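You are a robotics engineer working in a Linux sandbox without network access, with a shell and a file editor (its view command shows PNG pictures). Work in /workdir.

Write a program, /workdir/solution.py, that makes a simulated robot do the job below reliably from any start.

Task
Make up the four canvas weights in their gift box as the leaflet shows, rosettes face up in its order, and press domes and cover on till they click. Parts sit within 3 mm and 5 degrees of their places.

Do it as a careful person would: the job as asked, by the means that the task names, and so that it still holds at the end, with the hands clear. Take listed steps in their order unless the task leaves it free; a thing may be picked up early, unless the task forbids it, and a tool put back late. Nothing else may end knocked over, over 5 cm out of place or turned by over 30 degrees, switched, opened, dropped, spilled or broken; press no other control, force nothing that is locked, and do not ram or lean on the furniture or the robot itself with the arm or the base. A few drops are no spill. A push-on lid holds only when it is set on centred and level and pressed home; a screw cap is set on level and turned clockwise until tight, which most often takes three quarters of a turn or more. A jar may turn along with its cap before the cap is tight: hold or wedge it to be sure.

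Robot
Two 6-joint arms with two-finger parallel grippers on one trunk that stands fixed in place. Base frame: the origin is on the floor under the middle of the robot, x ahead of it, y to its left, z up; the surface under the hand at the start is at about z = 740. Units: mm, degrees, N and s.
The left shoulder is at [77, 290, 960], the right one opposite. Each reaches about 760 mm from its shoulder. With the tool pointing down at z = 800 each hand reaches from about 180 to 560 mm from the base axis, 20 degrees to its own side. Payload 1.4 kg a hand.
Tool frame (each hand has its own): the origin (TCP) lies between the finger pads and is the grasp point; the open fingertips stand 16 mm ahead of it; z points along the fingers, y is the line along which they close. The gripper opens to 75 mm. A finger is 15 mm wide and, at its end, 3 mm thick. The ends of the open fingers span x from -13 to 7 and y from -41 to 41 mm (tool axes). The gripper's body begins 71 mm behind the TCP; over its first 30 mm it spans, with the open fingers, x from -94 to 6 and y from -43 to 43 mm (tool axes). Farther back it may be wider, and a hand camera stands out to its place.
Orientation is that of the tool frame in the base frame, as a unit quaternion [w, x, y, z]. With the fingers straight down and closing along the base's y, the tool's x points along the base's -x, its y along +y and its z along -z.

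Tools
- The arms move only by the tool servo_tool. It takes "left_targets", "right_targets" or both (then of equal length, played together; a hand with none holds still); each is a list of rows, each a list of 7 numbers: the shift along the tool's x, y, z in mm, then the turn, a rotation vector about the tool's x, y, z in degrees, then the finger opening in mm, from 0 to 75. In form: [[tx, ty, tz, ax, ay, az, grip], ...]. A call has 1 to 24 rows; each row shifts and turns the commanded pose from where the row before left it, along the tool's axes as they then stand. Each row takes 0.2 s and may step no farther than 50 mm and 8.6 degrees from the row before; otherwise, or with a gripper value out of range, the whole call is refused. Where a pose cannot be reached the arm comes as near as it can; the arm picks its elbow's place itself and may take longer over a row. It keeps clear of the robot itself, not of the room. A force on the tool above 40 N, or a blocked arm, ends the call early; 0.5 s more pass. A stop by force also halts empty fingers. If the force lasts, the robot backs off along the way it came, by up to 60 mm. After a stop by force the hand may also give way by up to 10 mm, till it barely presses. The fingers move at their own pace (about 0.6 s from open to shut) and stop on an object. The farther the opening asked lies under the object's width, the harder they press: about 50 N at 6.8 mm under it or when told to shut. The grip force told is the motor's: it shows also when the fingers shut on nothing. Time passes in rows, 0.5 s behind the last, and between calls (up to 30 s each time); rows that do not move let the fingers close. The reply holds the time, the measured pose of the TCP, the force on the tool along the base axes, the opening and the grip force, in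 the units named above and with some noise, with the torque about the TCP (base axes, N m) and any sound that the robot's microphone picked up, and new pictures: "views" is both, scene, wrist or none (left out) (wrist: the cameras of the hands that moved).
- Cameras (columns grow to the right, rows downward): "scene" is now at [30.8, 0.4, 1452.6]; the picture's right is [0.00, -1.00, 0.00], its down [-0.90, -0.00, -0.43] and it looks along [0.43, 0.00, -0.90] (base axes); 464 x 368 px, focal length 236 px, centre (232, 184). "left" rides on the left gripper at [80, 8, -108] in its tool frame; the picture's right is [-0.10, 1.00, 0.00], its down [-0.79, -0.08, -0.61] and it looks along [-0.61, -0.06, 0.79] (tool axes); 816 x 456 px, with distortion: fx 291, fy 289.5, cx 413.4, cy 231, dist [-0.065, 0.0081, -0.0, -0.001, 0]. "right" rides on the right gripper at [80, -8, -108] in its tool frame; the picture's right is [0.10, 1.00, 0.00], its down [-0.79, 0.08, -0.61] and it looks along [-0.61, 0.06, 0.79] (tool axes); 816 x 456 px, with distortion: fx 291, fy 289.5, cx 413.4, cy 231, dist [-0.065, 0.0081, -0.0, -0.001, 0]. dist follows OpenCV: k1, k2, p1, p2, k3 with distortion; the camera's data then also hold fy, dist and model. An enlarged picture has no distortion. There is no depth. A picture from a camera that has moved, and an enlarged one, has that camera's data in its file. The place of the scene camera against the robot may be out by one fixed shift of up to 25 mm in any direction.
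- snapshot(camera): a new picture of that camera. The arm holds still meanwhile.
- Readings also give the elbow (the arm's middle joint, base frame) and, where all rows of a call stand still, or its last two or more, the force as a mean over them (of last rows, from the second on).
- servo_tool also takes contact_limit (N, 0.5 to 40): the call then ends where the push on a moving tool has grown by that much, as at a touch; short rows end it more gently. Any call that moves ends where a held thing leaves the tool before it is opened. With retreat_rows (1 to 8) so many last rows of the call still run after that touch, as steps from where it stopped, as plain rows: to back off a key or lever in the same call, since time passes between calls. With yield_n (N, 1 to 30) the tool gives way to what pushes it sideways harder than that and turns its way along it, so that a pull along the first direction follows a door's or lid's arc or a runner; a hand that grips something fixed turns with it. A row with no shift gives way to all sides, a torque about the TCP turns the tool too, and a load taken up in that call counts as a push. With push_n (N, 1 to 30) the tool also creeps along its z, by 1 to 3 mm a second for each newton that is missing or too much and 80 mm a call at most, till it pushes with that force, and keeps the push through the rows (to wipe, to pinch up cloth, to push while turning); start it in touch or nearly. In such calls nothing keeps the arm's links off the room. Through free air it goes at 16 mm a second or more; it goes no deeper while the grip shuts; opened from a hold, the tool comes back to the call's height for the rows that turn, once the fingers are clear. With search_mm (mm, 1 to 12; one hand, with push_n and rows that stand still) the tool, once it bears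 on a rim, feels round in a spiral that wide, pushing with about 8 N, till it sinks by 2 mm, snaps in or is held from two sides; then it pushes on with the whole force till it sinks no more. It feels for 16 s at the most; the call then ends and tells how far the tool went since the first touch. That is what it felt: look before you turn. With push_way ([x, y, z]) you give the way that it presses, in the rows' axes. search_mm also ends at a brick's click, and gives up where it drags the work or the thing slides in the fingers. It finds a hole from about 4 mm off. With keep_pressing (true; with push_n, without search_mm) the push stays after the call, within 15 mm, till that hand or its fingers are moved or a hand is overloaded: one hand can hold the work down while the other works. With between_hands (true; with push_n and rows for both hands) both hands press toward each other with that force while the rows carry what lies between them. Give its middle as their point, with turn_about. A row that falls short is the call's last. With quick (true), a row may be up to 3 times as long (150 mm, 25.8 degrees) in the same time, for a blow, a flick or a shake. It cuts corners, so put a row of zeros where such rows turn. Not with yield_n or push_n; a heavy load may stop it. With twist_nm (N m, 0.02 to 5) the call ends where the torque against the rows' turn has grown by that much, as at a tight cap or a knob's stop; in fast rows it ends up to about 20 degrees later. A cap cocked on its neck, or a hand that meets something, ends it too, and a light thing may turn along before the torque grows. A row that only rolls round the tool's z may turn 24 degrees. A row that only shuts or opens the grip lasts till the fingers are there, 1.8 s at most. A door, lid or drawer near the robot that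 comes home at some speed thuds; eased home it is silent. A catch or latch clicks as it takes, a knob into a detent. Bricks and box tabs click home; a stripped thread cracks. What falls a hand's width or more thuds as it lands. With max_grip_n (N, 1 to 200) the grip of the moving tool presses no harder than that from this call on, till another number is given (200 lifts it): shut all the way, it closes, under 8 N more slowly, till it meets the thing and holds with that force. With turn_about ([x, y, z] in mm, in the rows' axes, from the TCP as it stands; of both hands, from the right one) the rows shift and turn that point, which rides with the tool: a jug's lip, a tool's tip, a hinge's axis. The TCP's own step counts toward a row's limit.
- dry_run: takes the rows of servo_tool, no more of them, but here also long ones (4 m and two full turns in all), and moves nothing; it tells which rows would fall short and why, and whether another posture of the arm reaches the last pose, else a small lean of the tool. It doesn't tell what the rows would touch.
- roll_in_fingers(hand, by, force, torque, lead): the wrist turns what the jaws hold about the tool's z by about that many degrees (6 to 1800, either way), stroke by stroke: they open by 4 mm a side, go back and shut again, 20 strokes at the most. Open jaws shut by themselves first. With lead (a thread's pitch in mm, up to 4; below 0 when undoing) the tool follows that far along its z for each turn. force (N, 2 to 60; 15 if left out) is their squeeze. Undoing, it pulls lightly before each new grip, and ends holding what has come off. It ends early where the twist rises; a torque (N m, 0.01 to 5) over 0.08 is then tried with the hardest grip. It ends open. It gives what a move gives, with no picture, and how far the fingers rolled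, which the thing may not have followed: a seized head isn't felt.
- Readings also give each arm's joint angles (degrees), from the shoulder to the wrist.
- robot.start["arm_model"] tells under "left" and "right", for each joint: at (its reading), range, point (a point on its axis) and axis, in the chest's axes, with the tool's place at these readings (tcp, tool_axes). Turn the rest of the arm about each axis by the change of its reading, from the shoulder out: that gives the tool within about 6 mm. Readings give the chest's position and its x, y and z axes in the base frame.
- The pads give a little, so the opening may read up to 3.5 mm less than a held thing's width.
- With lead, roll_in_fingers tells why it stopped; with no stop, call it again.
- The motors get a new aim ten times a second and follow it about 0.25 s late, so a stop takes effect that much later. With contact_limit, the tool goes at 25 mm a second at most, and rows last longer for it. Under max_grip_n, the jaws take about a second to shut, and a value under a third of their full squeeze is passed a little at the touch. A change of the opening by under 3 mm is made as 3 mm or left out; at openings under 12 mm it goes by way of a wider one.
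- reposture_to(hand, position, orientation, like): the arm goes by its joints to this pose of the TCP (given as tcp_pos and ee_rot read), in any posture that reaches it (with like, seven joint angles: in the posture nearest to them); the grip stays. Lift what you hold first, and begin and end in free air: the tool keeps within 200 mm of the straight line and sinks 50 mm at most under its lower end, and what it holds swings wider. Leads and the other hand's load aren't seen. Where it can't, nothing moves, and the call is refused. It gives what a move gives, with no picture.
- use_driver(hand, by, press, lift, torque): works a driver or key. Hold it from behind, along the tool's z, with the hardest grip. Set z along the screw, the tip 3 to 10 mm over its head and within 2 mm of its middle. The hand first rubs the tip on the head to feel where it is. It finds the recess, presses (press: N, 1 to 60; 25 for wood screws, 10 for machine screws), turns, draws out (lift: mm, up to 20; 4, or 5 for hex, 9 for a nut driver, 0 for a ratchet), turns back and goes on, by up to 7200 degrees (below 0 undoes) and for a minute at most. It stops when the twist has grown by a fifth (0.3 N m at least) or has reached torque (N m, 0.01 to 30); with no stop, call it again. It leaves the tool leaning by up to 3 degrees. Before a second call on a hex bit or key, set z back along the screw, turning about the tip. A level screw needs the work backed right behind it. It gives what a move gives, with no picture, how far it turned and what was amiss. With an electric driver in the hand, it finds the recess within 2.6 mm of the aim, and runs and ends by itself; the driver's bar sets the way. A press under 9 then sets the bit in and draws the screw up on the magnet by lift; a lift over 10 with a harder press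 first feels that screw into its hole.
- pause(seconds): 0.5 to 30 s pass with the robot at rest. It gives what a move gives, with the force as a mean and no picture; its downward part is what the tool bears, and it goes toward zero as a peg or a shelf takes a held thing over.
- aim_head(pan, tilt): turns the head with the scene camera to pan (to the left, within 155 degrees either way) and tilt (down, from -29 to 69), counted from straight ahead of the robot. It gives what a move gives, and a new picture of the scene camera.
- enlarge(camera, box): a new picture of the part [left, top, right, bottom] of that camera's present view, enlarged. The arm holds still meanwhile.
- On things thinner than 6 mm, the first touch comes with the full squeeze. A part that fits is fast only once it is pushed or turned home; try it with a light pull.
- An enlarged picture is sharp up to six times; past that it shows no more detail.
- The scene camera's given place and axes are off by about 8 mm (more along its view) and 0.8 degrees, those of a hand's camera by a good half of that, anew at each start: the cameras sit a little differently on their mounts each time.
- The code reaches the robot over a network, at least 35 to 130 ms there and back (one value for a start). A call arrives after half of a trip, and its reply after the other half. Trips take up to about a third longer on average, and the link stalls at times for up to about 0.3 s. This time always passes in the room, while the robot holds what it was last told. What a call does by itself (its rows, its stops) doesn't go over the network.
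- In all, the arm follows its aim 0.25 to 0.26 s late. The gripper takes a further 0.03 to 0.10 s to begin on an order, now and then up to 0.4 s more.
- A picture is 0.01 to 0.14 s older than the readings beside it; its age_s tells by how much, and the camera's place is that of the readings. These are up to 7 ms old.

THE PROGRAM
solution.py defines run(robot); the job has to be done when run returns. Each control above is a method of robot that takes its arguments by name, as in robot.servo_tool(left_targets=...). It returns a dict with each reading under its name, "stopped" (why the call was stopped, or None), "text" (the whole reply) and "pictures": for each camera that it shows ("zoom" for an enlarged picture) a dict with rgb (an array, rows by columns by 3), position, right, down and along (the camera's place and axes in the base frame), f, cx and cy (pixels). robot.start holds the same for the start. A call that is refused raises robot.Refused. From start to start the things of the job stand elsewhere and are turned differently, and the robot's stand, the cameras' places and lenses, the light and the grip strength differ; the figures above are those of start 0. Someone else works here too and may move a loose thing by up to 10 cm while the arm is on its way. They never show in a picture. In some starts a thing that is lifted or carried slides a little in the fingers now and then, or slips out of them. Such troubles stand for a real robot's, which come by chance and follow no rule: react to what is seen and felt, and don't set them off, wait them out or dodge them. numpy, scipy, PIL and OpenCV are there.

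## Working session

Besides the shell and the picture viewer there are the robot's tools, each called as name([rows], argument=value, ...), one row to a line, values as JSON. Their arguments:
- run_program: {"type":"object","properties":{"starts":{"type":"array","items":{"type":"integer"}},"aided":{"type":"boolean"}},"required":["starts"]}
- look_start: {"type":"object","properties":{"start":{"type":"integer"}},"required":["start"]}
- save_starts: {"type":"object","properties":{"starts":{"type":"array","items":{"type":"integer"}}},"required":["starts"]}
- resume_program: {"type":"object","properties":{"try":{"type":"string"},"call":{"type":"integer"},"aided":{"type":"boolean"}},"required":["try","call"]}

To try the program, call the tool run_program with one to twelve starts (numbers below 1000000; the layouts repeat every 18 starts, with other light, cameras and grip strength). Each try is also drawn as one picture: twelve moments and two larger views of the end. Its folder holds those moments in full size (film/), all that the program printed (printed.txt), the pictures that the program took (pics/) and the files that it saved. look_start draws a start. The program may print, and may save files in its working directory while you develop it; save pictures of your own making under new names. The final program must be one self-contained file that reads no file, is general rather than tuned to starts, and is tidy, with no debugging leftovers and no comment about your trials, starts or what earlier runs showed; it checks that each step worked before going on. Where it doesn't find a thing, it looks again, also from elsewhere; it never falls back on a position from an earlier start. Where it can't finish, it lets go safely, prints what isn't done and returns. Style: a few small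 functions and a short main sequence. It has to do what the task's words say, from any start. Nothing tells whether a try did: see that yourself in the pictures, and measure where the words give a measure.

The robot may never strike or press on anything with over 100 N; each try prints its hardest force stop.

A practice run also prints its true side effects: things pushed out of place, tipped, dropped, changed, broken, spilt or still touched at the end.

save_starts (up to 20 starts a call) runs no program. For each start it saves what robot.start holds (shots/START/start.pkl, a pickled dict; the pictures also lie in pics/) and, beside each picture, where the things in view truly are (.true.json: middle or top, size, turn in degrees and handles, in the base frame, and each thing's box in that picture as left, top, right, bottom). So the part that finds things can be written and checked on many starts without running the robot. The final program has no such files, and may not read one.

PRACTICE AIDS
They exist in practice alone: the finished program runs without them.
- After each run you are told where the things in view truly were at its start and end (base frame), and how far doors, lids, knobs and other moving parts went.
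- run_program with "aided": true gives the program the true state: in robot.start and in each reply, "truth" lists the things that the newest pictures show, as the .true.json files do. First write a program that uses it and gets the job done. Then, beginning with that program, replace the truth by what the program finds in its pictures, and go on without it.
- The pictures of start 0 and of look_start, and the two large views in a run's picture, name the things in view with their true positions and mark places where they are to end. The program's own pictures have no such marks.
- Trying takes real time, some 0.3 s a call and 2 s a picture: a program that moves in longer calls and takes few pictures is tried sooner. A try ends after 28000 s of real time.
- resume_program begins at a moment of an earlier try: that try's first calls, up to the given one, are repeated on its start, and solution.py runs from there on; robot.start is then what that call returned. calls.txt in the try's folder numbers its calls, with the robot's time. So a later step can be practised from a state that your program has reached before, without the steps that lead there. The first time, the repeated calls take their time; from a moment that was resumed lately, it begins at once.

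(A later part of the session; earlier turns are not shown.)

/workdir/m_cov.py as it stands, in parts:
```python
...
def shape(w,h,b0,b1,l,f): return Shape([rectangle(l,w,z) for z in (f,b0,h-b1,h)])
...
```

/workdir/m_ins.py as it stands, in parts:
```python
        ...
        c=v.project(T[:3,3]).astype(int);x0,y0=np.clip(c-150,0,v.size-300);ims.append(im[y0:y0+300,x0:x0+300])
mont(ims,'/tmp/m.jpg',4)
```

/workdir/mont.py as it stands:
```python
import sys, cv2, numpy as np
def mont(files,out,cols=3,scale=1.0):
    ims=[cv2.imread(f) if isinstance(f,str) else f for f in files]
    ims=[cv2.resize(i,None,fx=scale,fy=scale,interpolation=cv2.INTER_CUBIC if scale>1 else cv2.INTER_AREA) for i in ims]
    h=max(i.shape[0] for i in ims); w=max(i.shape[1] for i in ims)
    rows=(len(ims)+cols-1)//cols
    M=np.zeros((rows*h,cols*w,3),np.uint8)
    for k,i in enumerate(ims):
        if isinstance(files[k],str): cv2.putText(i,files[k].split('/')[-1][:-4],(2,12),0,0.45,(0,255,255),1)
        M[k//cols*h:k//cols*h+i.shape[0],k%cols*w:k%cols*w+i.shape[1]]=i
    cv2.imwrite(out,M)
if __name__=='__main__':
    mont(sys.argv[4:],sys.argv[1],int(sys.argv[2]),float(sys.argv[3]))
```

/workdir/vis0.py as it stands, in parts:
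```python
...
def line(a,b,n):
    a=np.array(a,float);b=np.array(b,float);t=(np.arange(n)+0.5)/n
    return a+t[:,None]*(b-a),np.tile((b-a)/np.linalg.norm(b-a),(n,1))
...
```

View /workdir/runs/061_start97/film.png

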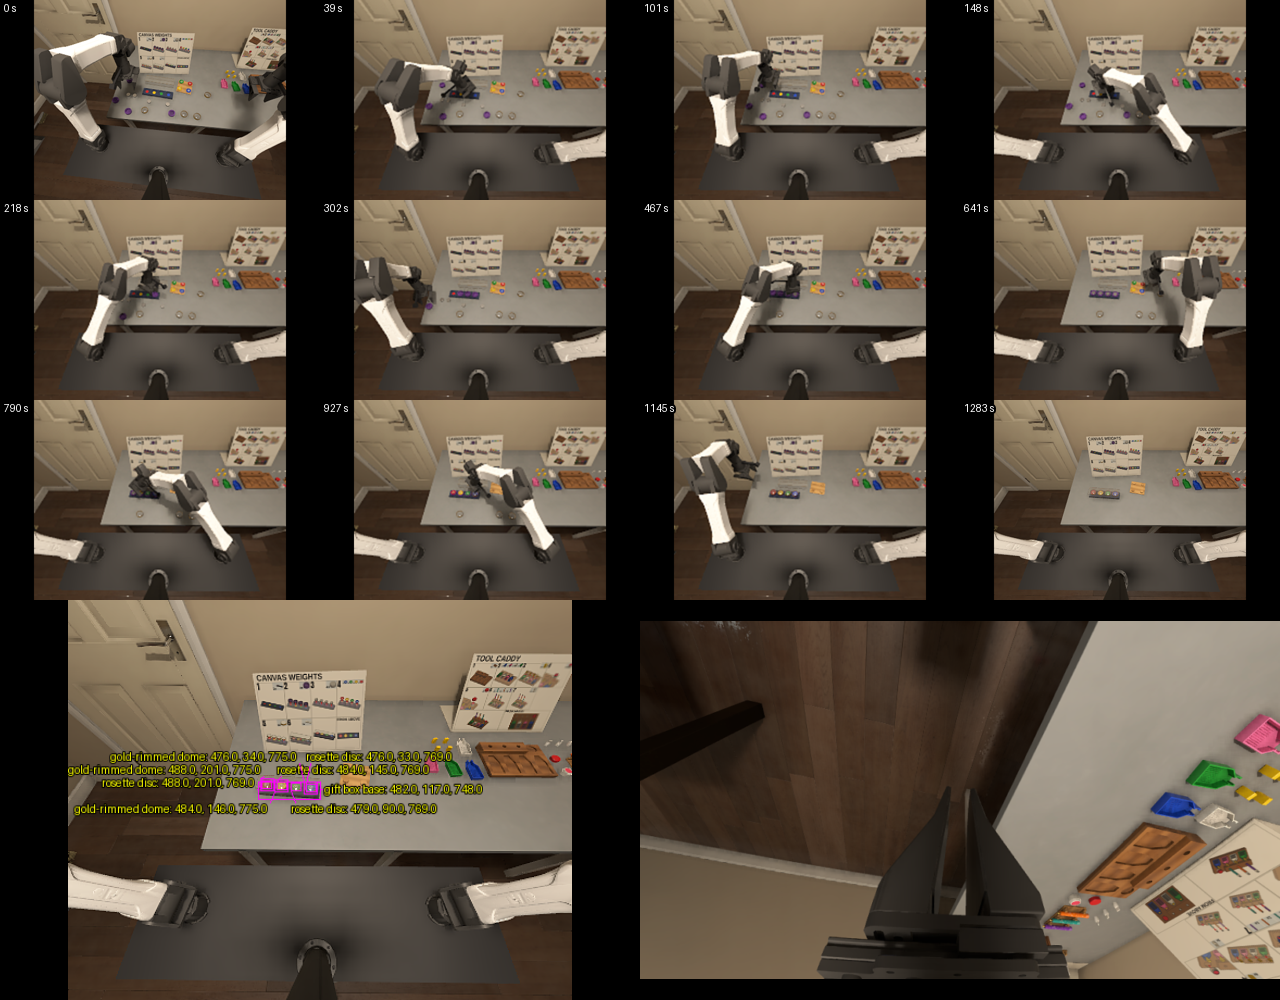

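```bash
cd /workdir; sed -n 1,420p solution.py
```

```text
"""Makes up four canvas weights in their gift box: shells, slugs, rosette discs, domes, cover.

The head camera finds the parts. The hand cameras calibrate the arms on the box and measure each
part before it is gripped, in the fingers and in its place. Units: mm, degrees, N.
"""
from collections import namedtuple
from itertools import permutations, product

import cv2
import numpy as np
from numpy.linalg import inv, norm
from scipy.ndimage import gaussian_filter1d
from scipy.optimize import least_squares
from scipy.spatial.transform import Rotation

TABLE = 740.0
UP = np.array([0.0, 0.0, 1.0])


class Trouble(Exception):
    """A step did not work."""


# ---------------------------------------------------------------- poses

def pose(shift=(0, 0, 0), turn=(0, 0, 0)):
    """The 4 x 4 matrix of a shift and a rotation vector."""
    T = np.eye(4)
    T[:3, :3] = cv2.Rodrigues(np.radians(np.array(turn, float)))[0]
    T[:3, 3] = shift
    return T


def twist(T):
    """Shift and rotation vector of a pose, as six numbers."""
    return np.r_[T[:3, 3], Rotation.from_matrix(T[:3, :3]).as_rotvec(degrees=True)]


def apply(T, points):
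    return np.asarray(points, float) @ T[:3, :3].T + T[:3, 3]


def heading(azimuth):
    return np.array([np.cos(np.radians(azimuth)), np.sin(np.radians(azimuth)), 0.0])


def azimuth_of(vector):
    return np.degrees(np.arctan2(vector[1], vector[0]))


def lean_of(T):
    return np.degrees(np.arccos(np.clip(T[2, 2], -1, 1)))


def level(T, z=None):
    """The same pose without its lean."""
    return pose([T[0, 3], T[1, 3], T[2, 3] if z is None else z], UP * azimuth_of(T[:3, 0]))


def hand_pose(tip, azimuth, tilt, side=0):
    """Fingertips at tip, the camera looking along azimuth, the fingers leaning that way by tilt and to its left by side."""
    return pose(tip, UP * azimuth) @ pose(turn=(side, 0, 0)) @ pose(turn=(0, 180 - tilt, 0))


def raised(T, by):
    return pose(UP * by) @ T


def between(A, B, share):
    step = twist(inv(A) @ B) * share
    return A @ pose(step[:3], step[3:])


def variations(reach, step):
    """Poses on a grid round the identity; reach and step are each a shift and a rotation vector."""
    spans = [np.arange(-round(r / s), round(r / s) + 1) * s for r, s in zip(reach, np.broadcast_to(step, 6))]
    shifts = np.array(list(product(*spans[:3])))
    poses = np.array([pose(turn=turn) for turn in product(*spans[3:])])[:, None].repeat(len(shifts), 1)
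    poses[:, :, :3, 3] = shifts
    return poses.reshape(-1, 4, 4)


# ---------------------------------------------------------------- shapes

def circle(radius, z, x=0.0):
    angle = np.arange(60) * np.pi / 30
    out = np.c_[np.cos(angle), np.sin(angle), 0 * angle]
    return np.c_[radius * out + [x, 0, z], np.cross(UP, out)]


def path(corners, spacing=3.0):
    """Points and tangents along straight lines through the corners."""
    pieces = []
    for a, b in zip(np.array(corners[:-1], float), np.array(corners[1:], float)):
        count = int(np.ceil(norm(b - a) / spacing))
        share = (np.arange(count)[:, None] + 0.5) / count
        pieces.append(np.c_[a + share * (b - a), np.tile((b - a) / norm(b - a), (count, 1))])
    return np.vstack(pieces)


def rectangle(length, width, z):
    return path([(x * length / 2, y * width / 2, z) for x, y in ((-1, -1), (1, -1), (1, 1), (-1, 1), (-1, -1))])


class Shape:
    """The sharp edges of a thing, a test for points inside it and its round wall (radius, foot, top).
    The origin is the middle of its foot."""

    def __init__(self, edges, inside=None, wall=None):
        edges = np.vstack(edges)
        self.points, self.tangents, self.wall = edges[:, :3], edges[:, 3:], wall
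        self.inside = inside or (lambda X: np.zeros(X.shape[:-1], bool))

    def edges(self, eye):
        """Points and tangents of the edges, with the flanks of the wall as seen from eye."""
        edges = [np.c_[self.points, self.tangents]]
        if self.wall and norm(eye[:2]) > 2 * self.wall[0]:
            radius, foot, top = self.wall
            for side in (-1, 1):
                flank = radius * heading(azimuth_of(eye) + side * np.degrees(np.arccos(radius / norm(eye[:2]))))
                edges.append(path([flank + UP * (foot + 1), flank + UP * (top - 1)], 1.5))
        return np.hsplit(np.vstack(edges), 2)


def turned(corners, rings):
    """A round thing from its corners (radius, z) and solid rings (inner, outer, foot, top), the wall's first."""
    def inside(X):
        r, z = np.hypot(X[..., 0], X[..., 1]), X[..., 2]
        return np.any([(r >= a) & (r < b) & (z > foot) & (z < top) for a, b, foot, top in rings], axis=0)
    return Shape([circle(*corner) for corner in corners], inside, rings[0][1:])


def joined(parts):
    """One shape of several (shape, place)."""
    edges = [np.c_[apply(T, shape.points), shape.tangents @ T[:3, :3].T] for shape, T in parts]
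    return Shape(edges, lambda X: np.any([shape.inside(apply(inv(T), X)) for shape, T in parts], axis=0))


def inside_box(X):
    x, y, z = abs(X[..., 0]), abs(X[..., 1]), X[..., 2]
    pocket = (np.hypot(abs(x - 56) - 28, y) < 24.4) & (z > 10)
    return ((x < 118) & (y < 30) & (z < 8) | (x < 113.6) & (y < 27.2) & (z < 16)) & ~pocket


def finger_outline(opening):
    outline = np.array([(-24.2, 0, -21.5), (-5.2, 0, -0.3), (5.1, 0, 0), (5.4, 2.8, 0.5), (5.8, 6.8, -23.1)])
    return Shape([path((outline + [0, opening / 2, 0]) * [1, side, 1], 1.0) for side in (-1, 1)])


POCKETS = (-84, -28, 28, 84)
COLOURS = ("red", "yellow", "green", "blue")
BOX = Shape([rectangle(236, 60, 0), rectangle(236, 60, 8), rectangle(227.2, 54.4, 8), rectangle(227.2, 54.4, 16)]
            + [circle(r, z, x) for x in POCKETS for r, z in ((24.4, 16), (24.4, 10), (12, 10))], inside_box)
SHELL = turned([(24, 0), (24, 15), (21.2, 15), (21.2, 19.2), (20.4, 20), (18.9, 20), (18.9, 15), (16.5, 15)],
               [(16.5, 24, 0, 15), (0, 24, 0, 4), (15.5, 24, 4, 14), (18.9, 21.2, 15, 19.2), (18.9, 20.4, 19, 20)])
SLUG = turned([(14, 12), (15, 11), (15, 1)], [(0, 15, 1, 11), (0, 14, 0, 12)])
SLUG_FACE = Shape([circle(14, 12)])
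DISC = turned([(18.5, 0), (18.5, 4)], [(0, 18.5, 0, 4)])
DOME = turned([(24, 0), (24, 10.5), (23.5, 11), (21.5, 11)],
              [(0, 24, 0, 10.5), (0, 23.5, 10, 11), (0, 20.5, 11, 13.5), (0, 17, 13, 16), (0, 10, 15, 18)])
COVER_SIZE = (232.4, 60.0, 40.9)
COVER = Shape([rectangle(*COVER_SIZE[:2], z) for z in (0, 3.2, COVER_SIZE[2] - 3.2, COVER_SIZE[2])])
COVER_TOP = Shape([rectangle(*COVER_SIZE[:2], z) for z in (COVER_SIZE[2] - 3.2, COVER_SIZE[2])])
COVER_BLOCK = np.array(list(product((-128, 128), (-40, 40), (-8, 41))))
COVER_ENDS = np.array([(-112, 0, 0), (112, 0, 0)])
LEAFLET = Shape([path([(45, -210, 96), (0, -210, 0), (0, 210, 0), (45, 210, 96)], 6)])


# ---------------------------------------------------------------- pictures

# Ranges of hue (degrees), saturation and brightness (the table's is 1).
TINTS = {"red": (340, 372, 0.5, 1, 0.15, 9), "yellow": (38, 66, 0.5, 1, 0.3, 9), "green": (90, 165, 0.4, 1, 0.12, 9),
         "blue": (205, 240, 0.6, 1, 0.2, 9), "purple": (250, 305, 0.35, 1, 0.04, 9), "gold": (22, 60, 0.25, 1, 0.15, 1.2),
         "navy": (205, 250, 0.2, 0.62, 0.08, 0.9), "grey": (0, 360, 0, 0.2, 0.3, 9), "pale": (0, 360, 0, 0.42, 0.4, 9)}


def camera_pose(picture):
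    T = pose(picture["position"])
    T[:3, :3] = Rotation.from_matrix(np.c_[picture["right"], picture["down"], picture["along"]]).as_matrix()
    return T


class View:
    """A picture with its camera's pose; free marks the pixels that the fingers do not hide."""

    def __init__(self, picture, correction=np.eye(4), white=None):
        self.image, self.white = picture["rgb"].astype(np.float32), white
        self.T = correction @ camera_pose(picture)
        self.focal = np.array([picture["f"], picture.get("fy", picture["f"])])
        self.centre = np.array([picture["cx"], picture["cy"]])
        self.barrel = picture.get("dist", (0, 0))[:2]
        self.size = np.array(self.image.shape[1::-1])
        self.free = np.ones(self.image.shape[:2], np.float32)

    def project(self, points):
        X = apply(inv(self.T), points)
        xy = X[..., :2] / np.maximum(X[..., 2:], 1)
        r2 = np.minimum((xy ** 2).sum(-1, keepdims=True), 4)
        return xy * (1 + self.barrel[0] * r2 + self.barrel[1] * r2 ** 2) * self.focal + self.centre

    def scale(self, point):
        """Pixels per millimetre at a point."""
        return self.focal[0] / norm(point - self.T[:3, 3])

    def frame(self, points):
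        """The box, within the picture, that holds these points."""
        pixels = self.project(points)
        low = np.clip(pixels.min(0), 0, self.size - 24)
        return [int(v) for v in np.r_[low, np.clip(pixels.max(0), low + 24, self.size)]]

    def hide(self, points):
        """Marks the pixels that a thing with these corners hides."""
        cv2.fillConvexPoly(self.free, cv2.convexHull(self.project(points).clip(-9000, 9000).astype(np.int32)), 0)

    def table_colour(self):
        colours = self.image[self.free > 0]
        return np.median(colours[colours.sum(1) >= np.median(colours.sum(1))], axis=0)

    def tint(self, name):
        """Marks the pixels of this tint."""
        first, last, dull, rich, dark, bright = TINTS[name]
        white = self.table_colour() if self.white is None else self.white
        hue, saturation, value = cv2.split(cv2.cvtColor(np.float32(self.image / white), cv2.COLOR_RGB2HSV))
        return self.free * (((hue - first) % 360 <= last - first) & (saturation >= dull) & (saturation <= rich)
                            & (value >= dark) & (value <= bright))

    def tinted(self, name, points):
        """The share of these points that show this tint."""
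        pixels = self.project(points)[None]
        return sample(self.tint(name), pixels).sum() / max(sample(self.free, pixels).sum(), 0.4 * len(points))

    def edge_offsets(self, pixels, normals, reach):
        """How far along each normal the nearest clear edge lies, and how clear it is (0 to 1)."""
        steps = np.arange(-reach - 3, reach + 3.01, 0.5)
        lines = pixels[:, None] + steps[:, None] * normals[:, None]
        profile = sum(sample(self.image, lines + aside * normals[:, None, ::-1] * [-1, 1]) for aside in (-1.5, 0, 1.5)) / 3
        slope = 2 * norm(gaussian_filter1d(profile, 2, axis=1, order=1), axis=2) / (profile.mean((1, 2))[:, None] + 25)
        peak = (slope >= np.roll(slope, 1, 1)) & (slope > np.roll(slope, -1, 1)) & (abs(steps) <= reach) & (slope > 0.015)
        clear = peak * np.tanh(slope / 0.06)
        best = (clear * np.exp(-(steps / reach) ** 2)).argmax(1).clip(1, len(steps) - 2)
        a, b, c = (slope[np.arange(len(best)), best + k] for k in (-1, 0, 1))
        offsets = steps[best] + 0.25 * (a - c) / np.minimum(a - 2 * b + c, -1e-6)
        return offsets.clip(-reach, reach), clear[np.arange(len(best)), best]


def sample(image, pixels):
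    return cv2.remap(image, pixels.astype(np.float32), None, cv2.INTER_LINEAR, borderMode=cv2.BORDER_CONSTANT)


def edge_field(image, blur):
    """Each pixel's edge direction as a vector of twice its angle, of length 0 (flat) to 1 (clear edge)."""
    smooth = cv2.GaussianBlur(image, (0, 0), 0.8)
    light = 8 * (smooth.mean(2, keepdims=True) + 25)
    gx, gy = cv2.Sobel(smooth, -1, 1, 0) / light, cv2.Sobel(smooth, -1, 0, 1) / light
    field = np.dstack([(gx * gx - gy * gy).sum(2), (2 * gx * gy).sum(2)])
    field /= (gx * gx + gy * gy).sum(2, keepdims=True) + 0.04 ** 2
    return cv2.GaussianBlur(field, (0, 0), blur)


def doubled(normals):
    return np.stack([normals[..., 0] ** 2 - normals[..., 1] ** 2, 2 * normals[..., 0] * normals[..., 1]], -1)


def outline(view, shape, T, others=()):
    """The shape's edge points that the view shows, with their pixels and normals."""
    edges, tangents = shape.edges(apply(inv(T), view.T[:3, 3]))
    points = apply(T, edges)
    toward = view.T[:3, 3] - points
    steps = np.r_[0.3, np.arange(1, 20, 0.7), np.arange(20, 90, 1.5)]
    rays = points[:, None] + toward[:, None] / norm(toward, axis=1)[:, None, None] * steps[:, None]
    pixels = view.project(points)
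    shown = (sample(view.free, pixels[None])[0] > 0.99) & ((pixels > 5) & (pixels < view.size - 6)).all(1)
    for other, place in [(shape, T), *others]:
        shown &= ~other.inside(apply(inv(place), rays)).any(1)
    along = view.project(apply(T, edges + 0.1 * tangents)) - pixels
    normals = along[:, ::-1] * [1, -1] / (norm(along, axis=1)[:, None] + 1e-9)
    return edges[shown], pixels[shown], normals[shown]


def align(views, shape, poses, others, step, count):
    """Of these poses, which lie step apart, so many distinct ones whose edges lie best on those in one view or several."""
    T, scores = poses[len(poses) // 2], np.zeros(len(poses))
    for view in np.atleast_1d(views):
        points, _, normals = outline(view, shape, T, others)
        if len(points) < 12:
            continue
        keep = slice(None, None, len(points) // 150 + 1)
        field = edge_field(view.image, 0.4 * step * view.scale(T[:3, 3])) * view.free[..., None]
        for first in range(0, len(poses), 4000):
            some = poses[first:first + 4000]
            placed = points[keep] @ some[:, :3, :3].transpose(0, 2, 1) + some[:, None, :3, 3]
            scores[first:first + 4000] += (sample(field, view.project(placed)) * doubled(normals[keep])).sum((1, 2))
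    found = []
    while len(found) < count and scores.max() > 0:
        found.append(poses[scores.argmax()])
        scores[norm(poses[:, :3, 3] - found[-1][:3, 3], axis=1) < 1.8 * step] = 0
    return found


def edge_misses(view, shape, T, others, reach):
    """For each edge point shown: how its pixel moves with T, how far the picture's edge is, how clear, and the reach in pixels."""
    points, pixels, normals = outline(view, shape, T, others)
    if len(points) < 12:
        return np.zeros((0, 9))
    reach = max(2.0, reach * view.scale(T[:3, 3]))
    moved = [view.project(apply(T @ pose(step[:3], step[3:]), points)) for step in 0.01 * np.eye(6)]
    slopes = 100 * ((np.array(moved) - pixels) * normals).sum(2).T
    return np.column_stack([slopes, *view.edge_offsets(pixels, normals, reach), np.full(len(points), reach)])


def fit(views, shape, T, spread, others=(), reaches=(1.5, 1, 0.7, 0.5)):
    """Refines T on the edges in one view or several; spread says how far it may move.
    Returns the pose and the share of the outline that the pictures bear out."""
    prior, support = T, 0.0
    for reach in reaches:
        misses = np.vstack([edge_misses(view, shape, T, others, reach) for view in np.atleast_1d(views)])
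        if not len(misses):
            return T, 0.0
        slopes, (offsets, clear, span) = misses[:, :6], misses[:, 6:].T
        stiff, away, step = np.diag(1 / np.square(spread)), twist(inv(prior) @ T), np.zeros(6)
        for softness in (1, 0.5, 0.25, 0.2):
            weights = 0.5 * clear ** 2 / (1 + ((slopes @ step - offsets) / (softness * span)) ** 2) ** 2
            step = np.linalg.solve(slopes.T * weights @ slopes + stiff, slopes.T * weights @ offsets - stiff @ away)
        T = T @ pose(step[:3], step[3:])
        support = np.mean((abs(slopes @ step - offsets) < 1.0) & (clear > 0))
    return T, support


def best_of(fits):
    return max(fits, key=lambda found: found[1])


def match(views, shape, poses, spread, others=(), step=1.0, count=3, **options):
    """The best fit that starts from the middle one of these poses or from one of those that align best."""
    middle = poses[len(poses) // 2]
    starts = [T for T in align(views, shape, poses, others, step, count) if not np.array_equal(T, middle)]
    return best_of(fit(views, shape, T, spread, others, **options) for T in [middle, *starts])

# ---------------------------------------------------------------- arms

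JOINTS = [0, 1, 3, 4, 5, 6]
TIP = pose((1, 0, 16))
CAMERA = np.array([79.0, 0.0, -124.0])
MARGINS = np.array([(2, -2), (2, -2), (18, -2), (2, -2), (2, -2), (2, -2)])
SLACK = np.array([0.35, 0.75, 0.5, 0.3, 0.45, 0.45])
GIVE = np.array([0.75, 0.85, 0.75, 3.8, 5.0, 5.0])
FINGER_PARTS = ([(-6, 0, 1), (6, 0, 1), (6, 3.5, 1), (-32, 0, -29), (8, 0, -29), (8, 8.5, -29)],
                [(-32, 0, -29), (8, 0, -29), (8, 8.5, -29), (-75, 0, -80), (15, 0, -80), (15, 45, -80)])
BODY_PARTS = (list(product((-94, 8), (-32, 25), (-80, -125))), list(product((-84, -4), (-32, 10), (-125, -260))))
HAND_BALLS = np.array([(x, side * y, z, radius) for side in (-1, 1)
                       for x, y, z, radius in ((83, 9, -135, 26), (-17, 32, -59, 43), (-79, 44, -80, 30), (0, 36, -15, 18))])


def beam_gap(tip):
    """How far a hand keeps from the beam on which the two arms stand."""
    x, y, z = apply(tip, HAND_BALLS[:, :3]).T
    beyond = np.c_[x - 154, abs(y) - 422, abs(z - 829) - 23]
    return (norm(beyond.clip(0), axis=1) + beyond.max(1).clip(None, 0) - HAND_BALLS[:, 3]).min()


class Arm:
    """One arm. Poses are those of the fingertips, corrected for the errors of the joint readings."""

    def __init__(self, robot, side):
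        self.robot, self.side, self.sign = robot, side, 1 if side == "left" else -1
        model, chest = robot.start["arm_model"][side], pose(robot.start["chest position"])
        chest[:3, :3] = np.transpose(robot.start["chest axes"])
        self.zero, self.limits = np.array(model["at"])[JOINTS], np.array(model["range"])[JOINTS]
        self.pivots = apply(chest, model["point"])[JOINTS]
        self.axes = np.array([axis / norm(axis) for axis in np.array(model["axis"])[JOINTS] @ chest[:3, :3].T])
        self.tool = chest @ pose(model["tcp"], Rotation.from_matrix(np.transpose(model["tool_axes"])).as_rotvec(degrees=True))
        self.offsets, self.stand, self.mount = np.zeros(6), np.eye(4), np.eye(4)
        self.snaps, self.shunned = 0, []
        self.take(robot.start)
        self.command, self.opening = self.read, 75
        self.lens, self.first_read, self.white = robot.start["pictures"][side], self.read, None

    def take(self, reply):
        """Keeps the readings of a reply."""
        self.reply = reply
        self.snaps += any(word in str(reply.get("heard")) for word in ("snap", "click"))
        self.read = pose(reply[self.side + "_tcp_pos"],
                         Rotation.from_quat(np.roll(reply[self.side + "_ee_rot"], -1)).as_rotvec(degrees=True))
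        self.q = self.solve(self.read, np.array(reply[self.side + "_joint angles"])[JOINTS])[0]
        self.width, self.force = reply[self.side + "_grip_width"], np.array(reply[self.side + "_force"])

    def chain(self, q):
        """The tool's pose at these joint angles, with the joints' pivots and axes."""
        T, pivots, axes = np.eye(4), [], []
        for pivot, axis, angle in zip(self.pivots, self.axes, q - self.zero):
            pivots.append(apply(T, pivot))
            axes.append(T[:3, :3] @ axis)
            step = pose(turn=axis * angle)
            step[:3, 3] = pivot - step[:3, :3] @ pivot
            T = T @ step
        return T @ self.tool, np.array(pivots), np.array(axes)

    def solve(self, goal, q, offsets=0):
        """The joint angles, from q on, that bring the tool nearest to goal, and by how much they miss it."""
        for _ in range(30):
            T, pivots, axes = self.chain(q + offsets)
            miss = np.r_[goal[:3, 3] - T[:3, 3], 200 * np.radians(twist(goal @ inv(T))[3:])]
            if norm(miss) < 0.02:
                break
            slopes = np.c_[np.cross(axes, T[:3, 3] - pivots), 200 * axes]
            step = np.degrees(slopes @ np.linalg.solve(slopes.T @ slopes + 25 * np.eye(6), miss))
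            q = np.clip(q + step / max(1, abs(step).max() / 25), *self.limits.T)
        return q, norm(miss)

    def joints_for(self, goal, q=None):
        return self.solve(inv(self.stand) @ goal @ inv(TIP), self.q if q is None else q, self.offsets)

    def tip_at(self, q):
        return self.stand @ self.chain(q + self.offsets)[0] @ TIP

    @property
    def tip(self):
        return self.tip_at(self.q)

    @property
```

```bash
cd /workdir; sed -n 420,900p solution.py
```

```text
    @property
    def lead(self):
        """How far the command is ahead of each joint."""
        return self.solve(self.command, self.q)[0] - self.q

    def strain(self, goal):
        """How awkward it is to reach goal: 0 is easy, infinite is out of reach or against the robot itself.
        Poses near those in which a step has failed count as harder."""
        shoulder, roughly = self.pivots[0, :2], inv(self.stand) @ goal
        if norm(roughly[:2, 3] - shoulder) > 680 or beam_gap(roughly) < -20:
            return np.inf
        q, miss = self.joints_for(goal, self.guess(goal))
        read = self.chain(q)[0] @ TIP
        room, gap = min((q - self.limits[:, 0]).min(), (self.limits[:, 1] - q).min()), beam_gap(read)
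        if miss > 0.3 or room < 4 or gap < 8 or not 28 < q[2] < 145 or norm(apply(read, CAMERA)[:2] - shoulder) < 104:
            return np.inf
        failures = sum(norm(twist(inv(T) @ goal) / (60, 60, 60, 7, 7, 25)) < 1 for T in self.shunned)
        elbow = max(0, 0.15 * (60 - q[2]), 0.3 * (q[2] - 118))
        return elbow + 0.3 * max(0, 12 - room) + 0.2 * max(0, 25 - gap) + 0.01 * abs(q[5]) + 4 * failures

    # ---- moving

    def play(self, postures, **options):
        """Commands the joints through these postures."""
        rows = []
        for q in postures:
            goal = self.chain(np.clip(q, *(self.limits + MARGINS).T))[0]
            step = twist(inv(self.command) @ goal)
            count = int(max(norm(step[:3]) / 45, norm(step[3:]) / 8)) + 1
            for left in range(count, 0, -1):
                following = between(self.command, goal, 1 / left)
                rows.append([*map(float, twist(inv(self.command) @ following)), float(self.opening)])
                self.command = following
        for first in range(0, len(rows), 24):
            self.take(self.robot.servo_tool(**{self.side + "_targets": rows[first:first + 24]}, **options))
            reason = self.reply["stopped"] or next((key for key in self.reply if "out of reach" in key), None)
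            if reason:
                self.shunned.append(self.tip_at(postures[-1]))
                self.anchor(self.read)
                raise Trouble(f"the {self.side} arm stopped: {reason}")

    def anchor(self, command):
        """Commands a pose close by outright, since the steps of the rows add up to an error. A refusal does no harm."""
        self.command = command
        orientation = np.roll(Rotation.from_matrix(command[:3, :3]).as_quat(), 1)
        try:
            self.take(self.robot.reposture_to(hand=self.side, position=command[:3, 3].tolist(), orientation=orientation.tolist(),
                                              like=self.reply[self.side + "_joint angles"]))
        except self.robot.Refused:
            pass

    def glide(self, *goals, step=30, **options):
        """Moves along straight lines through the goals, leading each joint by the slack of its friction."""
        q, here, postures = self.q, self.tip, []
        lead = np.clip(self.lead, -SLACK, SLACK)
        for goal in goals:
            way = twist(inv(here) @ goal)
            count = int(max(norm(way[:3]) / step, norm(way[3:]) / 7)) + 1
            for k in range(1, count + 1):
                following = self.joints_for(between(here, goal, k / count), q)[0]
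                lead = np.clip(lead + (following - q) * SLACK / 0.06, -SLACK, SLACK)
                q = following
                postures.append(q + lead)
            here = goal
        self.play(postures, **options)

    def travel(self, goal, height):
        """Rises to height, swings over by the joints, clear of the beam, and comes down to goal."""
        ends = [T.copy() for T in (self.tip, goal)]
        for T in ends:
            T[2, 3] = max(T[2, 3], height)
        first = self.joints_for(ends[0])[0]
        last = self.joints_for(ends[1], self.guess(ends[1]))[0]
        way = []
        for q in np.linspace(first, last, int(abs(last - first).max() / 6) + 2):
            T = self.tip_at(q)
            up = max(0, height - T[2, 3])
            way.append(pose((max(0, 15 - beam_gap(raised(self.chain(q)[0] @ TIP, up))), 0, up)) @ T)
        self.glide(*way, goal, step=40)
        self.anchor(self.command)

    def guess(self, goal):
        """A posture with the elbow up from which to solve for goal."""
        bearing = azimuth_of(goal[:3, 3] - self.pivots[0])
        roll = (azimuth_of(-goal[:3, 0]) - bearing + 180) % 360 - 180
        return np.clip([-bearing, 35, 75, 65, 90, roll], *self.limits.T)

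    def settle(self, goal, within=(1.0, 1.0), points=((0, 0, 0),)):
        """Goes to goal until these points of the hand lie within so much of their places (sideways, in height).
        False if something is in the way."""
        for _ in range(10):
            miss = apply(goal, points) - apply(self.tip, points)
            sideways, height = norm(miss[:, :2], axis=1).max(), miss[:, 2].mean()
            if sideways < within[0] and abs(height) < within[1]:
                return True
            if max(sideways, abs(height)) > 6:
                self.glide(raised(goal, 2 * (height < -6)), step=8)
            elif (abs(self.lead) > SLACK + 1.3)[2:].any():
                return False
            else:
                self.nudge(apply(self.tip, points), np.r_[miss[:, :2].ravel(), height * (abs(height) > within[1] / 2)])
        return max(sideways, abs(height)) < 3

    def nudge(self, points, shifts):
        """Shifts points of the hand sideways and their middle in height, by elbow and wrist, which have the least play."""
        _, pivots, axes = self.chain(self.q + self.offsets)
        moves = np.radians(np.cross(axes[2:], points[:, None] - pivots[2:]))
        slopes = np.vstack([*moves[..., :2].transpose(0, 2, 1), moves[..., 2].mean(0)])
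        first = self.q + self.lead
        last = first + np.r_[0, 0, np.linalg.solve(slopes.T @ slopes + 0.03 * np.eye(4), slopes.T @ shifts)]
        self.play([(first + last) / 2, last])

    def lean_on(self, goals, force, aside=0):
        """Commands the soft joints beyond these poses, so that the tips pass through them pushing down with force, and aside."""
        q, postures = self.q, []
        for goal in goals:
            q = self.joints_for(goal, q)[0]
            T, pivots, axes = self.chain(q)
            torques = np.cross(axes, (T @ TIP)[:3, 3] - pivots) @ (aside - force * UP) / 1000
            postures.append(q + GIVE * torques + SLACK * np.clip(5 * torques, -1, 1))
        self.play(postures)

    def grip(self, opening, force=200):
        """Opens or shuts the fingers."""
        self.opening = opening
        self.take(self.robot.servo_tool(**{self.side + "_targets": [[0.0] * 6 + [float(opening)]]}, max_grip_n=force))

    def release(self):
        """Opens the fingers a little and draws them back."""
        self.grip(min(75, self.width + 10))
        self.glide(self.tip @ pose(-30 * UP), step=8)

    def rise(self, by):
        self.glide(raised(self.tip, by), step=8)

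    def park(self):
        goal = hand_pose((100, 560 * self.sign, 965), 80 * self.sign, 0)
        if norm(self.tip[:3, 3] - goal[:3, 3]) > 30:
            try:
                self.travel(goal, TABLE + 75)
            except Trouble:
                self.anchor(goal @ inv(TIP))

    # ---- seeing

    @property
    def correction(self):
        """From where the camera of this hand is said to be to where it is."""
        return self.tip @ self.mount @ inv(self.read @ TIP)

    def look(self, points=None):
        """A picture of the hand's camera, enlarged on these points."""
        if points is None:
            picture = self.robot.snapshot(camera=self.side)["pictures"][self.side]
        else:
            box = View(self.lens, self.correction @ self.read @ inv(self.first_read)).frame(points)
            picture = self.robot.enlarge(camera=self.side, box=box)["pictures"]["zoom"]
        self.read = camera_pose(picture) @ inv(camera_pose(self.lens)) @ self.first_read
        self.q = self.solve(self.read, self.q)[0]
        return self.masked(View(picture, self.correction, self.white), FINGER_PARTS)

    def masked(self, view, parts):
        for part, side in product(parts, (-1, 1)):
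            view.hide(apply(self.tip, (np.array(part) + [0, self.width / 2, 0]) * [1, side, 1]))
        return view

    def find_fingers(self):
        """Learns from the fingertips in its picture how the camera sits on the hand."""
        view = self.look(apply(self.tip, list(product((-14, 14), (-55, 55), (-25, 12)))))
        view.free[:] = 1
        fingers = finger_outline(self.width)
        seen, support = match(view, fingers, self.tip @ variations((12, 9, 14, 0, 0, 0), 1), (5, 5, 5, 0.3, 0.3, 0.5))
        if support > 0.6:
            self.mount = inv(seen) @ self.tip @ self.mount
        return support > 0.6

    def calibrate(self, sights, box, box_spread):
        """Fits joint offsets and stand so that all sights (joints, box as seen from the tips) show one level box."""
        def misses(x):
            self.offsets, self.stand = x[:6], pose(x[6:9], [*x[9:11], 0])
            found = box @ pose([*x[11:13], 0], UP * x[13])
            seen = [twist(inv(found) @ self.tip_at(q) @ T) / (1, 1, 1, 0.4, 0.25, 0.2) for q, T in sights]
            return np.r_[np.ravel(seen), x / (0.7, 0.7, 0.7, 4, 4, 4, 8, 8, 8, 0.7, 0.7, box_spread, box_spread, 5)]
        result = least_squares(misses, np.zeros(14), loss="soft_l1", f_scale=2)
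        misses(result.x)
        return box @ pose([*result.x[11:13], 0], UP * result.x[13])


def hand_points(opening):
    """Points on the outside of a hand, in the frame of its fingertips."""
    sections = ((0, -5, 5, 3), (-8, -12, 6, 4), (-16, -20, 6, 6), (-24, -27, 7, 7), (-32, -34, 7, 10), (-45, -48, 8, 18), (-60, -65, 10, 28))
    fingers = [(x, side * (opening / 2 + y), z) for z, back, front, thick in sections
               for x in np.linspace(back, front, 6) for y in (0, thick) for side in (-1, 1)]
    body = list(product((-96, -45, 12), (-55, 0, 55), (-87, -150, -240)))
    camera = CAMERA + np.array(list(product((-20, 0, 20), (-30, 0, 30), (-20, 20))))
    return np.vstack([fingers, body, camera])


def around(point, radius, below=0, above=20):
    """The corners of a block round a point."""
    return np.array(point) + list(product((-radius, radius), (-radius, radius), (-below, above)))


# ---------------------------------------------------------------- finding things

class Map(View):
    """Views from one place, redrawn as seen straight down at a pixel a millimetre."""

    def __init__(self, views, low, high):
        x, y = np.meshgrid(np.arange(low[0], high[0]), np.arange(high[1], low[1], -1))
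        self.ground = np.dstack([x, y, np.full(x.shape, TABLE)]).astype(np.float32)
        total, count = 0, 0
        for view in views:
            pixels = view.project(self.ground)
            shown = sample(view.free, pixels) > 0.99
            blurred = cv2.GaussianBlur(view.image, (0, 0), 0.35 * view.scale(self.ground.mean((0, 1))))
            total, count = total + sample(blurred, pixels) * shown[..., None], count + shown
        eye = views[0].T[:3, 3]
        super().__init__(dict(rgb=total / np.maximum(count, 1)[..., None], position=eye, right=(1, 0, 0), down=(0, -1, 0),
                              along=(0, 0, -1), f=eye[2] - TABLE, cx=eye[0] - low[0], cy=high[1] - eye[1]))
        self.free = cv2.erode(np.float32(count > 0), np.ones((5, 5)))
        self.field = edge_field(self.image, 0.8) * self.free[..., None]
        self.white = self.table_colour() if views[0].white is None else views[0].white

    def layer(self, image, z):
        """An image of this map, for things at height z."""
        return sample(image, self.project(self.ground + np.float32(UP * z)))

    def share(self, name, inner, outer, z):
        """For each place, the share of a ring round it that has this tint."""
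        r = np.hypot(*np.mgrid[-outer:outer + 1, -outer:outer + 1])
        ring = np.float32((r >= inner) & (r <= outer))
        tinted, shown = (cv2.filter2D(self.layer(mask, z), -1, ring / ring.sum(), borderType=0)
                         for mask in (self.tint(name), self.free))
        return tinted / np.maximum(shown, 0.6)

    def votes(self, shape, z=0.0, yaws=(0,), pitch=1, where=1):
        """For each place, how well the shape's edges are borne out there, and at which yaw."""
        heights = np.round(shape.points[:, 2] / 2) * 2 if np.ptp(shape.points[:, 2]) < 50 else np.round(shape.points[:, 2] / 12) * 12
        layers = {h: cv2.blur(self.layer(self.field * where, z + h), (2 * pitch - 1,) * 2)[::pitch, ::pitch] for h in set(heights)}
        reach = int(norm(shape.points[:, :2], axis=1).max() / pitch) + 2
        scores = []
        for yaw in yaws:
            spin = pose(turn=UP * yaw)
            cells = np.round(apply(spin, shape.points)[:, :2] * [1, -1] / pitch).astype(int) + reach
            ways = doubled(apply(spin, shape.tangents)[:, 1::-1]) / len(cells)
            score = 0
            for (h, layer), part in product(layers.items(), (0, 1)):
                kernel = np.zeros((2 * reach + 1,) * 2, np.float32)
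                np.add.at(kernel, tuple(cells[heights == h, ::-1].T), ways[heights == h, part])
                score = score + cv2.filter2D(layer[..., part], -1, kernel, borderType=0)
            scores.append(score)
        return [cv2.resize(np.float32(a), tuple(self.size), interpolation=cv2.INTER_NEAREST)
                for a in (np.max(scores, 0), np.array(yaws)[np.argmax(scores, 0)])]

    def peaks(self, score, least, z=0.0, yaws=None):
        """(score, pose) of each peak of a score, best first."""
        score, found = score.copy(), []
        while score.max() > least and len(found) < 8:
            row, column = np.unravel_index(score.argmax(), score.shape)
            found.append((score.max(), pose(self.ground[row, column] + UP * z, UP * (0 if yaws is None else yaws[row, column]))))
            cv2.circle(score, (int(column), int(row)), 28, 0, -1)
        return found

    def local(self, T):
        """The map's places in the frame of T."""
        return apply(inv(level(T)), self.ground).transpose(2, 0, 1)


def find_round(chart, name, z):
    """For each place on the chart, how much it looks like a round part whose foot is z above the table."""
    if name in COLOURS:
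        rim = chart.share(name, 11, 18, z + 4) - chart.share(name, 23, 27, z + 4) / 2
        return rim * np.clip(chart.share("pale", 0, 9, z + 5) * 6, 0, 1)
    if name == "shell":
        score = chart.share("purple", 0, 23, z + 12)
    elif name == "slug":
        plain = np.minimum(chart.share("grey", 0, 12, z + 12), 1 - 4 * chart.share("gold", 16, 26, z + 6))
        score = chart.votes(SLUG, z)[0] * np.clip(plain * 1.3, 0, 1)
    else:
        ring = chart.share("gold", 19, 26, z + 6) - chart.share("gold", 0, 13, z + 6) - chart.share("gold", 33, 38, z + 6)
        score = chart.votes(DOME, z)[0].clip(0) * np.clip(ring * 3, 0, 1)
    return score * (chart.share("grey", 32, 38, 0) > 0.3)


def likeness(view, name, T):
    """How much of a part's own colour the view shows where the part would be; a slug is known by what it hides."""
    tint, radius, z = {"shell": ("purple", 17, 20), "slug": ("purple", 13, 12), "dome": ("gold", 23.5, 10.5)}.get(name, (name, 17.3, 4))
    points = apply(T, circle(radius, z)[:, :3])
    if name == "dome":
        points = points[np.argsort(norm(points - view.T[:3, 3], axis=1))[:30]]
    return abs((name == "slug") - view.tinted(tint, points))


def find_box(chart):
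    """The box's pose, its long axis either way round."""
    mask = cv2.morphologyEx(chart.layer(chart.tint("navy"), 12), cv2.MORPH_OPEN, np.ones((3, 3)))
    mask = cv2.morphologyEx(np.uint8(mask > 0.5), cv2.MORPH_CLOSE, np.ones((5, 5)))
    for contour in sorted(cv2.findContours(mask, cv2.RETR_EXTERNAL, cv2.CHAIN_APPROX_SIMPLE)[0], key=cv2.contourArea)[::-1]:
        (column, row), (length, width), angle = cv2.minAreaRect(contour)
        if 205 < max(length, width) < 270 and 45 < min(length, width) < 85:
            return pose(chart.ground[int(row), int(column)], UP * (-angle if length > width else 90 - angle))
    return None


# ---------------------------------------------------------------- what lies on the table

# grip, leeway: height of the fingertips above the foot and how far it may be out; seat: height of the foot in the box;
# rim: how far above its seat the foot meets the part below it; floor: where the fingertips would meet that part;
# play: how far off centre it may be let go; proud, lean: how far it may seem to stand up and lean when it is in;
# least: lowest score that counts as a find.
Kind = namedtuple("Kind", "shape count radius height grip leeway seat rim floor play proud lean least")
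KINDS = {"cover": Kind(COVER, 1, 30, COVER_SIZE[2], 45, 2, 8, 8, 16, 0.8, 10, 4.5, 0.38),
         **dict.fromkeys(COLOURS, Kind(DISC, 1, 18.5, 6, -1.5, 0.8, 26, 4, 30.6, 0.8, 3.6, 4.5, 0.7)),
         "shell": Kind(SHELL, 4, 24, 20, 4.5, 1.5, 10, 6, 16, 0.8, 2, 4.5, 0.75),
         "dome": Kind(DOME, 4, 24, 18.5, 2.5, 1.2, 26, 4, 27, 0.8, 3, 4.5, 0.45),
         "slug": Kind(SLUG, 4, 15, 12, 3.5, 1.2, 14, 11, 30, 0.45, 4, 9, 0.25)}
Plan = namedtuple("Plan", "cost arm tilt azimuth")
TILTS = (0, 10, -12, 20, -24, 28, -32, 35, 41)
DROP = 1.8
STAND = 14.0
GRIP = 20
CARRY = TABLE + 62


class Part:
    def __init__(self, name, T):
        self.name, self.kind, self.T = name, KINDS[name], T

    def askew(self):
        return lean_of(self.T) > 6

    def beside(self, points, frame=np.eye(4)):
        """How far these points lie outside its outline, and how far above its top."""
        X = apply(inv(frame @ self.T), points)
        half, radius = (np.array(COVER_SIZE[:2]) / 2, 0) if self.name == "cover" else (0, self.kind.radius)
        return norm(np.maximum(abs(X[..., :2]) - half, 0), axis=-1) - radius, X[..., 2] - self.kind.height


class Table:
    """Where the box, the leaflet and the loose parts are, what is in the box, and where a part was sought in vain."""

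    def __init__(self, robot):
        self.robot = robot
        self.head = self.correction = self.box = self.box_seen = self.leaflet = self.chart = None
        self.loose, self.placed, self.blanks, self.vacated = [], [], [], []

    def aim_head(self, tilt):
        self.head, self.correction = View(self.robot.aim_head(pan=0, tilt=tilt)["pictures"]["scene"]), np.eye(4)

    def head_pictures(self):
        tiles = [np.array([x, y, TABLE]) + list(product((-165, 165), (-150, 150), (0, 20)))
                 for x in (310, 610) for y in (-405, -135, 135, 405)]
        return [self.robot.enlarge(camera="scene", box=self.head.frame(tile))["pictures"]["zoom"] for tile in tiles]

    def head_view(self, arm=None):
        """The head camera's picture of the box and what is above it, its pose set right by the box that it shows.
        With no arm in the way, the box is sought afresh."""
        if arm is None:
            self.box_seen = inv(self.correction) @ self.box
        corners = apply(self.box_seen, list(product((-135, 135), (-47, 47), (0, 85))))
        picture = self.robot.enlarge(camera="scene", box=self.head.frame(corners))["pictures"]["zoom"]
        view = View(picture, self.box @ inv(self.box_seen))
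        if arm:
            arm.masked(view, FINGER_PARTS + BODY_PARTS)
        poses = self.box @ variations((9, 9, 0, 0, 0, 2), (1, 1, 1, 1, 1, 0.5))
        T, support = match(view, self.assembly(), poses, (5, 5, 0.1 if arm else 2, 0.1, 0.1, 1), count=2)
        if support > 0.4:
            self.box_seen, view.T = self.box_seen @ inv(self.box) @ T, self.box @ inv(T) @ view.T
        return view

    def elbow_in_sight(self, arm, goal):
        """How far the elbow of an arm at goal juts into the head camera's view of the box."""
        elbow, eye = arm.chain(arm.joints_for(goal, arm.guess(goal))[0])[1][2], self.head.T[:3, 3]
        sight = self.box[:3, 3] - eye
        return max(0, 140 - norm(np.cross(elbow - eye, sight)) / norm(sight))

    def head_chart(self, pictures):
        return Map([View(picture, self.correction) for picture in pictures], (150, -550), (790, 550))

    def assembly(self):
        """The box with all that is in it, as one shape."""
        return joined([(BOX, np.eye(4))] + [(part.kind.shape, part.T) for part in self.placed])

    def track_box(self, view, others=()):
        """Brings the box's pose up to date from a view in which it lies near where it was."""
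        shape, spread = self.assembly(), (3, 3, 2, 0.4, 0.4, 1)
        T, support = match(view, shape, self.box @ variations((4, 4, 3, 0, 0, 1), 1), spread, others, count=2)
        if support < 0.6:
            poses = T @ variations((12, 12, 3.6, 0, 0, 4), (1.2, 1.2, 1.2, 1, 1, 1))
            T, support = match(view, shape, poses, spread, others, 1.2)
        if support < 0.45:
            raise Trouble("the box is not where it was")
        self.box = T

    def track_shell(self, view, pocket, others):
        """Measures where the shell stands in its pocket, in which it has some play."""
        shell = self.shell_in(pocket)
        if shell:
            others = [*others, *((part.kind.shape, self.box @ part.T) for part in self.placed if part is not shell)]
            T, support = fit(view, SHELL, self.box @ shell.T, (1, 1, 0.2, 0.2, 0.2, 0.01), others, (1.2, 0.8, 0.5))
            shift = (inv(self.box) @ T)[:2, 3] - (pocket, 0)
            if support > 0.55 and norm(shift) < 2.5:
                shell.T[:2, 3] = shift + (pocket, 0)

    def find_leaflet(self, chart):
        score, yaws = chart.votes(LEAFLET, 0, np.arange(-30, 31, 2), 2)
        found = chart.peaks(score * (chart.ground[..., 0] > self.box[0, 3] + 60), 0.3, 0, yaws)
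        self.leaflet = found[0][1] if found else None

    def off_leaflet(self, chart):
        if self.leaflet is None:
            return chart.free
        x, y, _ = chart.local(self.leaflet)
        return chart.free * ((x < -5) | (abs(y) > 225 + x / 3))

    def find_parts(self, chart, names=KINDS):
        """The missing parts that the chart shows outside the box."""
        x, y, _ = chart.local(self.box)
        vacant, found = self.off_leaflet(chart) * ((abs(x) > 118) | (abs(y) > 30)), []
        for name in filter(self.missing, names):
            z, yaws = STAND * (name in COLOURS), None
            if name == "cover":
                score, yaws = chart.votes(COVER, 0, np.arange(0, 180, 3), 2, cv2.erode(vacant, np.ones((15, 15)))[..., None])
            else:
                score = find_round(chart, name, z) * vacant
                for part in self.loose + found:
                    score *= part.beside(chart.ground)[0] > 8
            found += [Part(name, T) for _, T in chart.peaks(score, KINDS[name].least, z, yaws)[:self.missing(name)]]
        return found

    def clearance(self, points, without=()):
        """How far these points keep from the things on the table."""
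        X = apply(inv(self.box), points)
        spaces = [(norm(np.maximum(abs(X[:, :2]) - (118, 30), 0), axis=1), X[:, 2] - 16)]
        spaces += [part.beside(points, self.box) for part in self.placed if part not in without]
        spaces += [part.beside(points) for part in self.loose if part not in without]
        gaps = [np.maximum(outside, 2 * above + 8).min() for outside, above in spaces]
        if self.leaflet is not None:
            x, y, z = apply(inv(self.leaflet), points).T
            gaps.append(np.maximum(0.4 * z - x, abs(y) - 225).min() - 5)
        return min(gaps)

    def cost(self, arm, goal, opening, without=()):
        """How awkward it is for the arm to come down to goal with its fingers so wide."""
        points = apply(goal, hand_points(opening))
        gap = self.clearance(points, without)
        if gap < 3 or points[-45:, 2].min() < TABLE + 15:
            return np.inf
        cost = arm.strain(goal) + 0.5 * max(0, 14 - gap)
        return cost if cost == np.inf or arm.strain(raised(goal, CARRY + 5 - goal[2, 3])) < np.inf else np.inf

    def opening(self, kind, foot):
        return min(75, 2 * kind.radius + (9 if self.on_box(foot) else 18))

    def grip_at(self, arm, tilt, kind, T, without=()):
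        """The easiest way for an arm at this tilt to have its fingers round a part at T; if it leans, they close across the lean."""
        foot = T[:3, 3]
        hosts = [part for part in self.placed if norm((self.box @ part.T)[:2, 3] - foot[:2]) < 15]
        bearing = azimuth_of(foot - arm.pivots[0])
        rolls = (-108, *range(-90, 91, 15), 108)
        if lean_of(T) > 6:
            rolls = [(azimuth_of(T[:3, 2]) - bearing + turn + 180) % 360 - 180 for turn in (-15, 0, 15, 165, 180, 195)]
        cost, roll = min((self.cost(arm, hand_pose(foot + UP * kind.grip, bearing + roll, tilt), self.opening(kind, foot),
                                    [*without, *hosts]), roll) for roll in rolls)
        return Plan(cost, arm, tilt, bearing + roll)

    def on_box(self, point):
        return (abs(apply(inv(self.box), point)[:2]) < (125, 40)).all()

    def plan(self, arms, part, foot=None, relay=np.inf):
        """The easiest grip of a part with which it can be carried to foot. One that takes it part of the way costs relay more."""
        best = Plan(np.inf, None, 0, 0)
        for tilt, arm in product(TILTS, arms):
            if best.cost < 0.1 * abs(tilt):
                break
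            plan = self.grip_at(arm, tilt, part.kind, part.T, [part])
            cost = plan.cost + 0.1 * abs(tilt)
            if cost < best.cost and foot is not None:
                cost += min(relay, self.grip_at(arm, tilt, part.kind, pose(foot), [part]).cost)
            if cost < best.cost:
```

```bash
cd /workdir; python3 - <<'E'
import cv2,glob
from mont import mont
fs=sorted(glob.glob('runs/061_start97/film/*.png'))
print(cv2.imread(fs[0]).shape)
ims=[]
for f in fs:
    i=cv2.imread(f); h,w=i.shape[:2]
    c=i[int(h*.30):int(h*.66),int(w*.25):int(w*.72)].copy()
    c=cv2.resize(c,(520,316),interpolation=cv2.INTER_CUBIC)
    for x in range(0,520,52): cv2.line(c,(x,0),(x,6),(0,255,255),1)
    cv2.line(c,(260,0),(260,316),(0,255,255),1)
    cv2.putText(c,f.split('/')[-1],(4,24),0,0.6,(0,255,255),2)
    ims.append(c)
mont(ims,'/tmp/m.jpg',3,1.0)
E
ls runs/061_start97/pics | head -60
```

```text
(400, 640, 3)
000_left.json
000_left.png
000_right.json
000_right.png
000_scene.json
000_scene.png
007_scene.json
007_scene.png
008_zoom.json
008_zoom.png
009_zoom.json
009_zoom.png
010_zoom.json
010_zoom.png
011_zoom.json
011_zoom.png
012_zoom.json
012_zoom.png
013_zoom.json
013_zoom.png
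014_zoom.json
014_zoom.png
015_zoom.json
015_zoom.png
020_zoom.json
020_zoom.png
021_zoom.json
021_zoom.png
025_zoom.json
025_zoom.png
028_zoom.json
028_zoom.png
032_zoom.json
032_zoom.png
035_zoom.json
035_zoom.png
039_zoom.json
039_zoom.png
048_zoom.json
048_zoom.png
049_zoom.json
049_zoom.png
053_zoom.json
053_zoom.png
057_zoom.json
057_zoom.png
062_zoom.json
062_zoom.png
063_zoom.json
063_zoom.png
064_zoom.json
064_zoom.png
065_zoom.json
065_zoom.png
066_zoom.json
066_zoom.png
067_zoom.json
067_zoom.png
068_zoom.json
068_zoom.png
```

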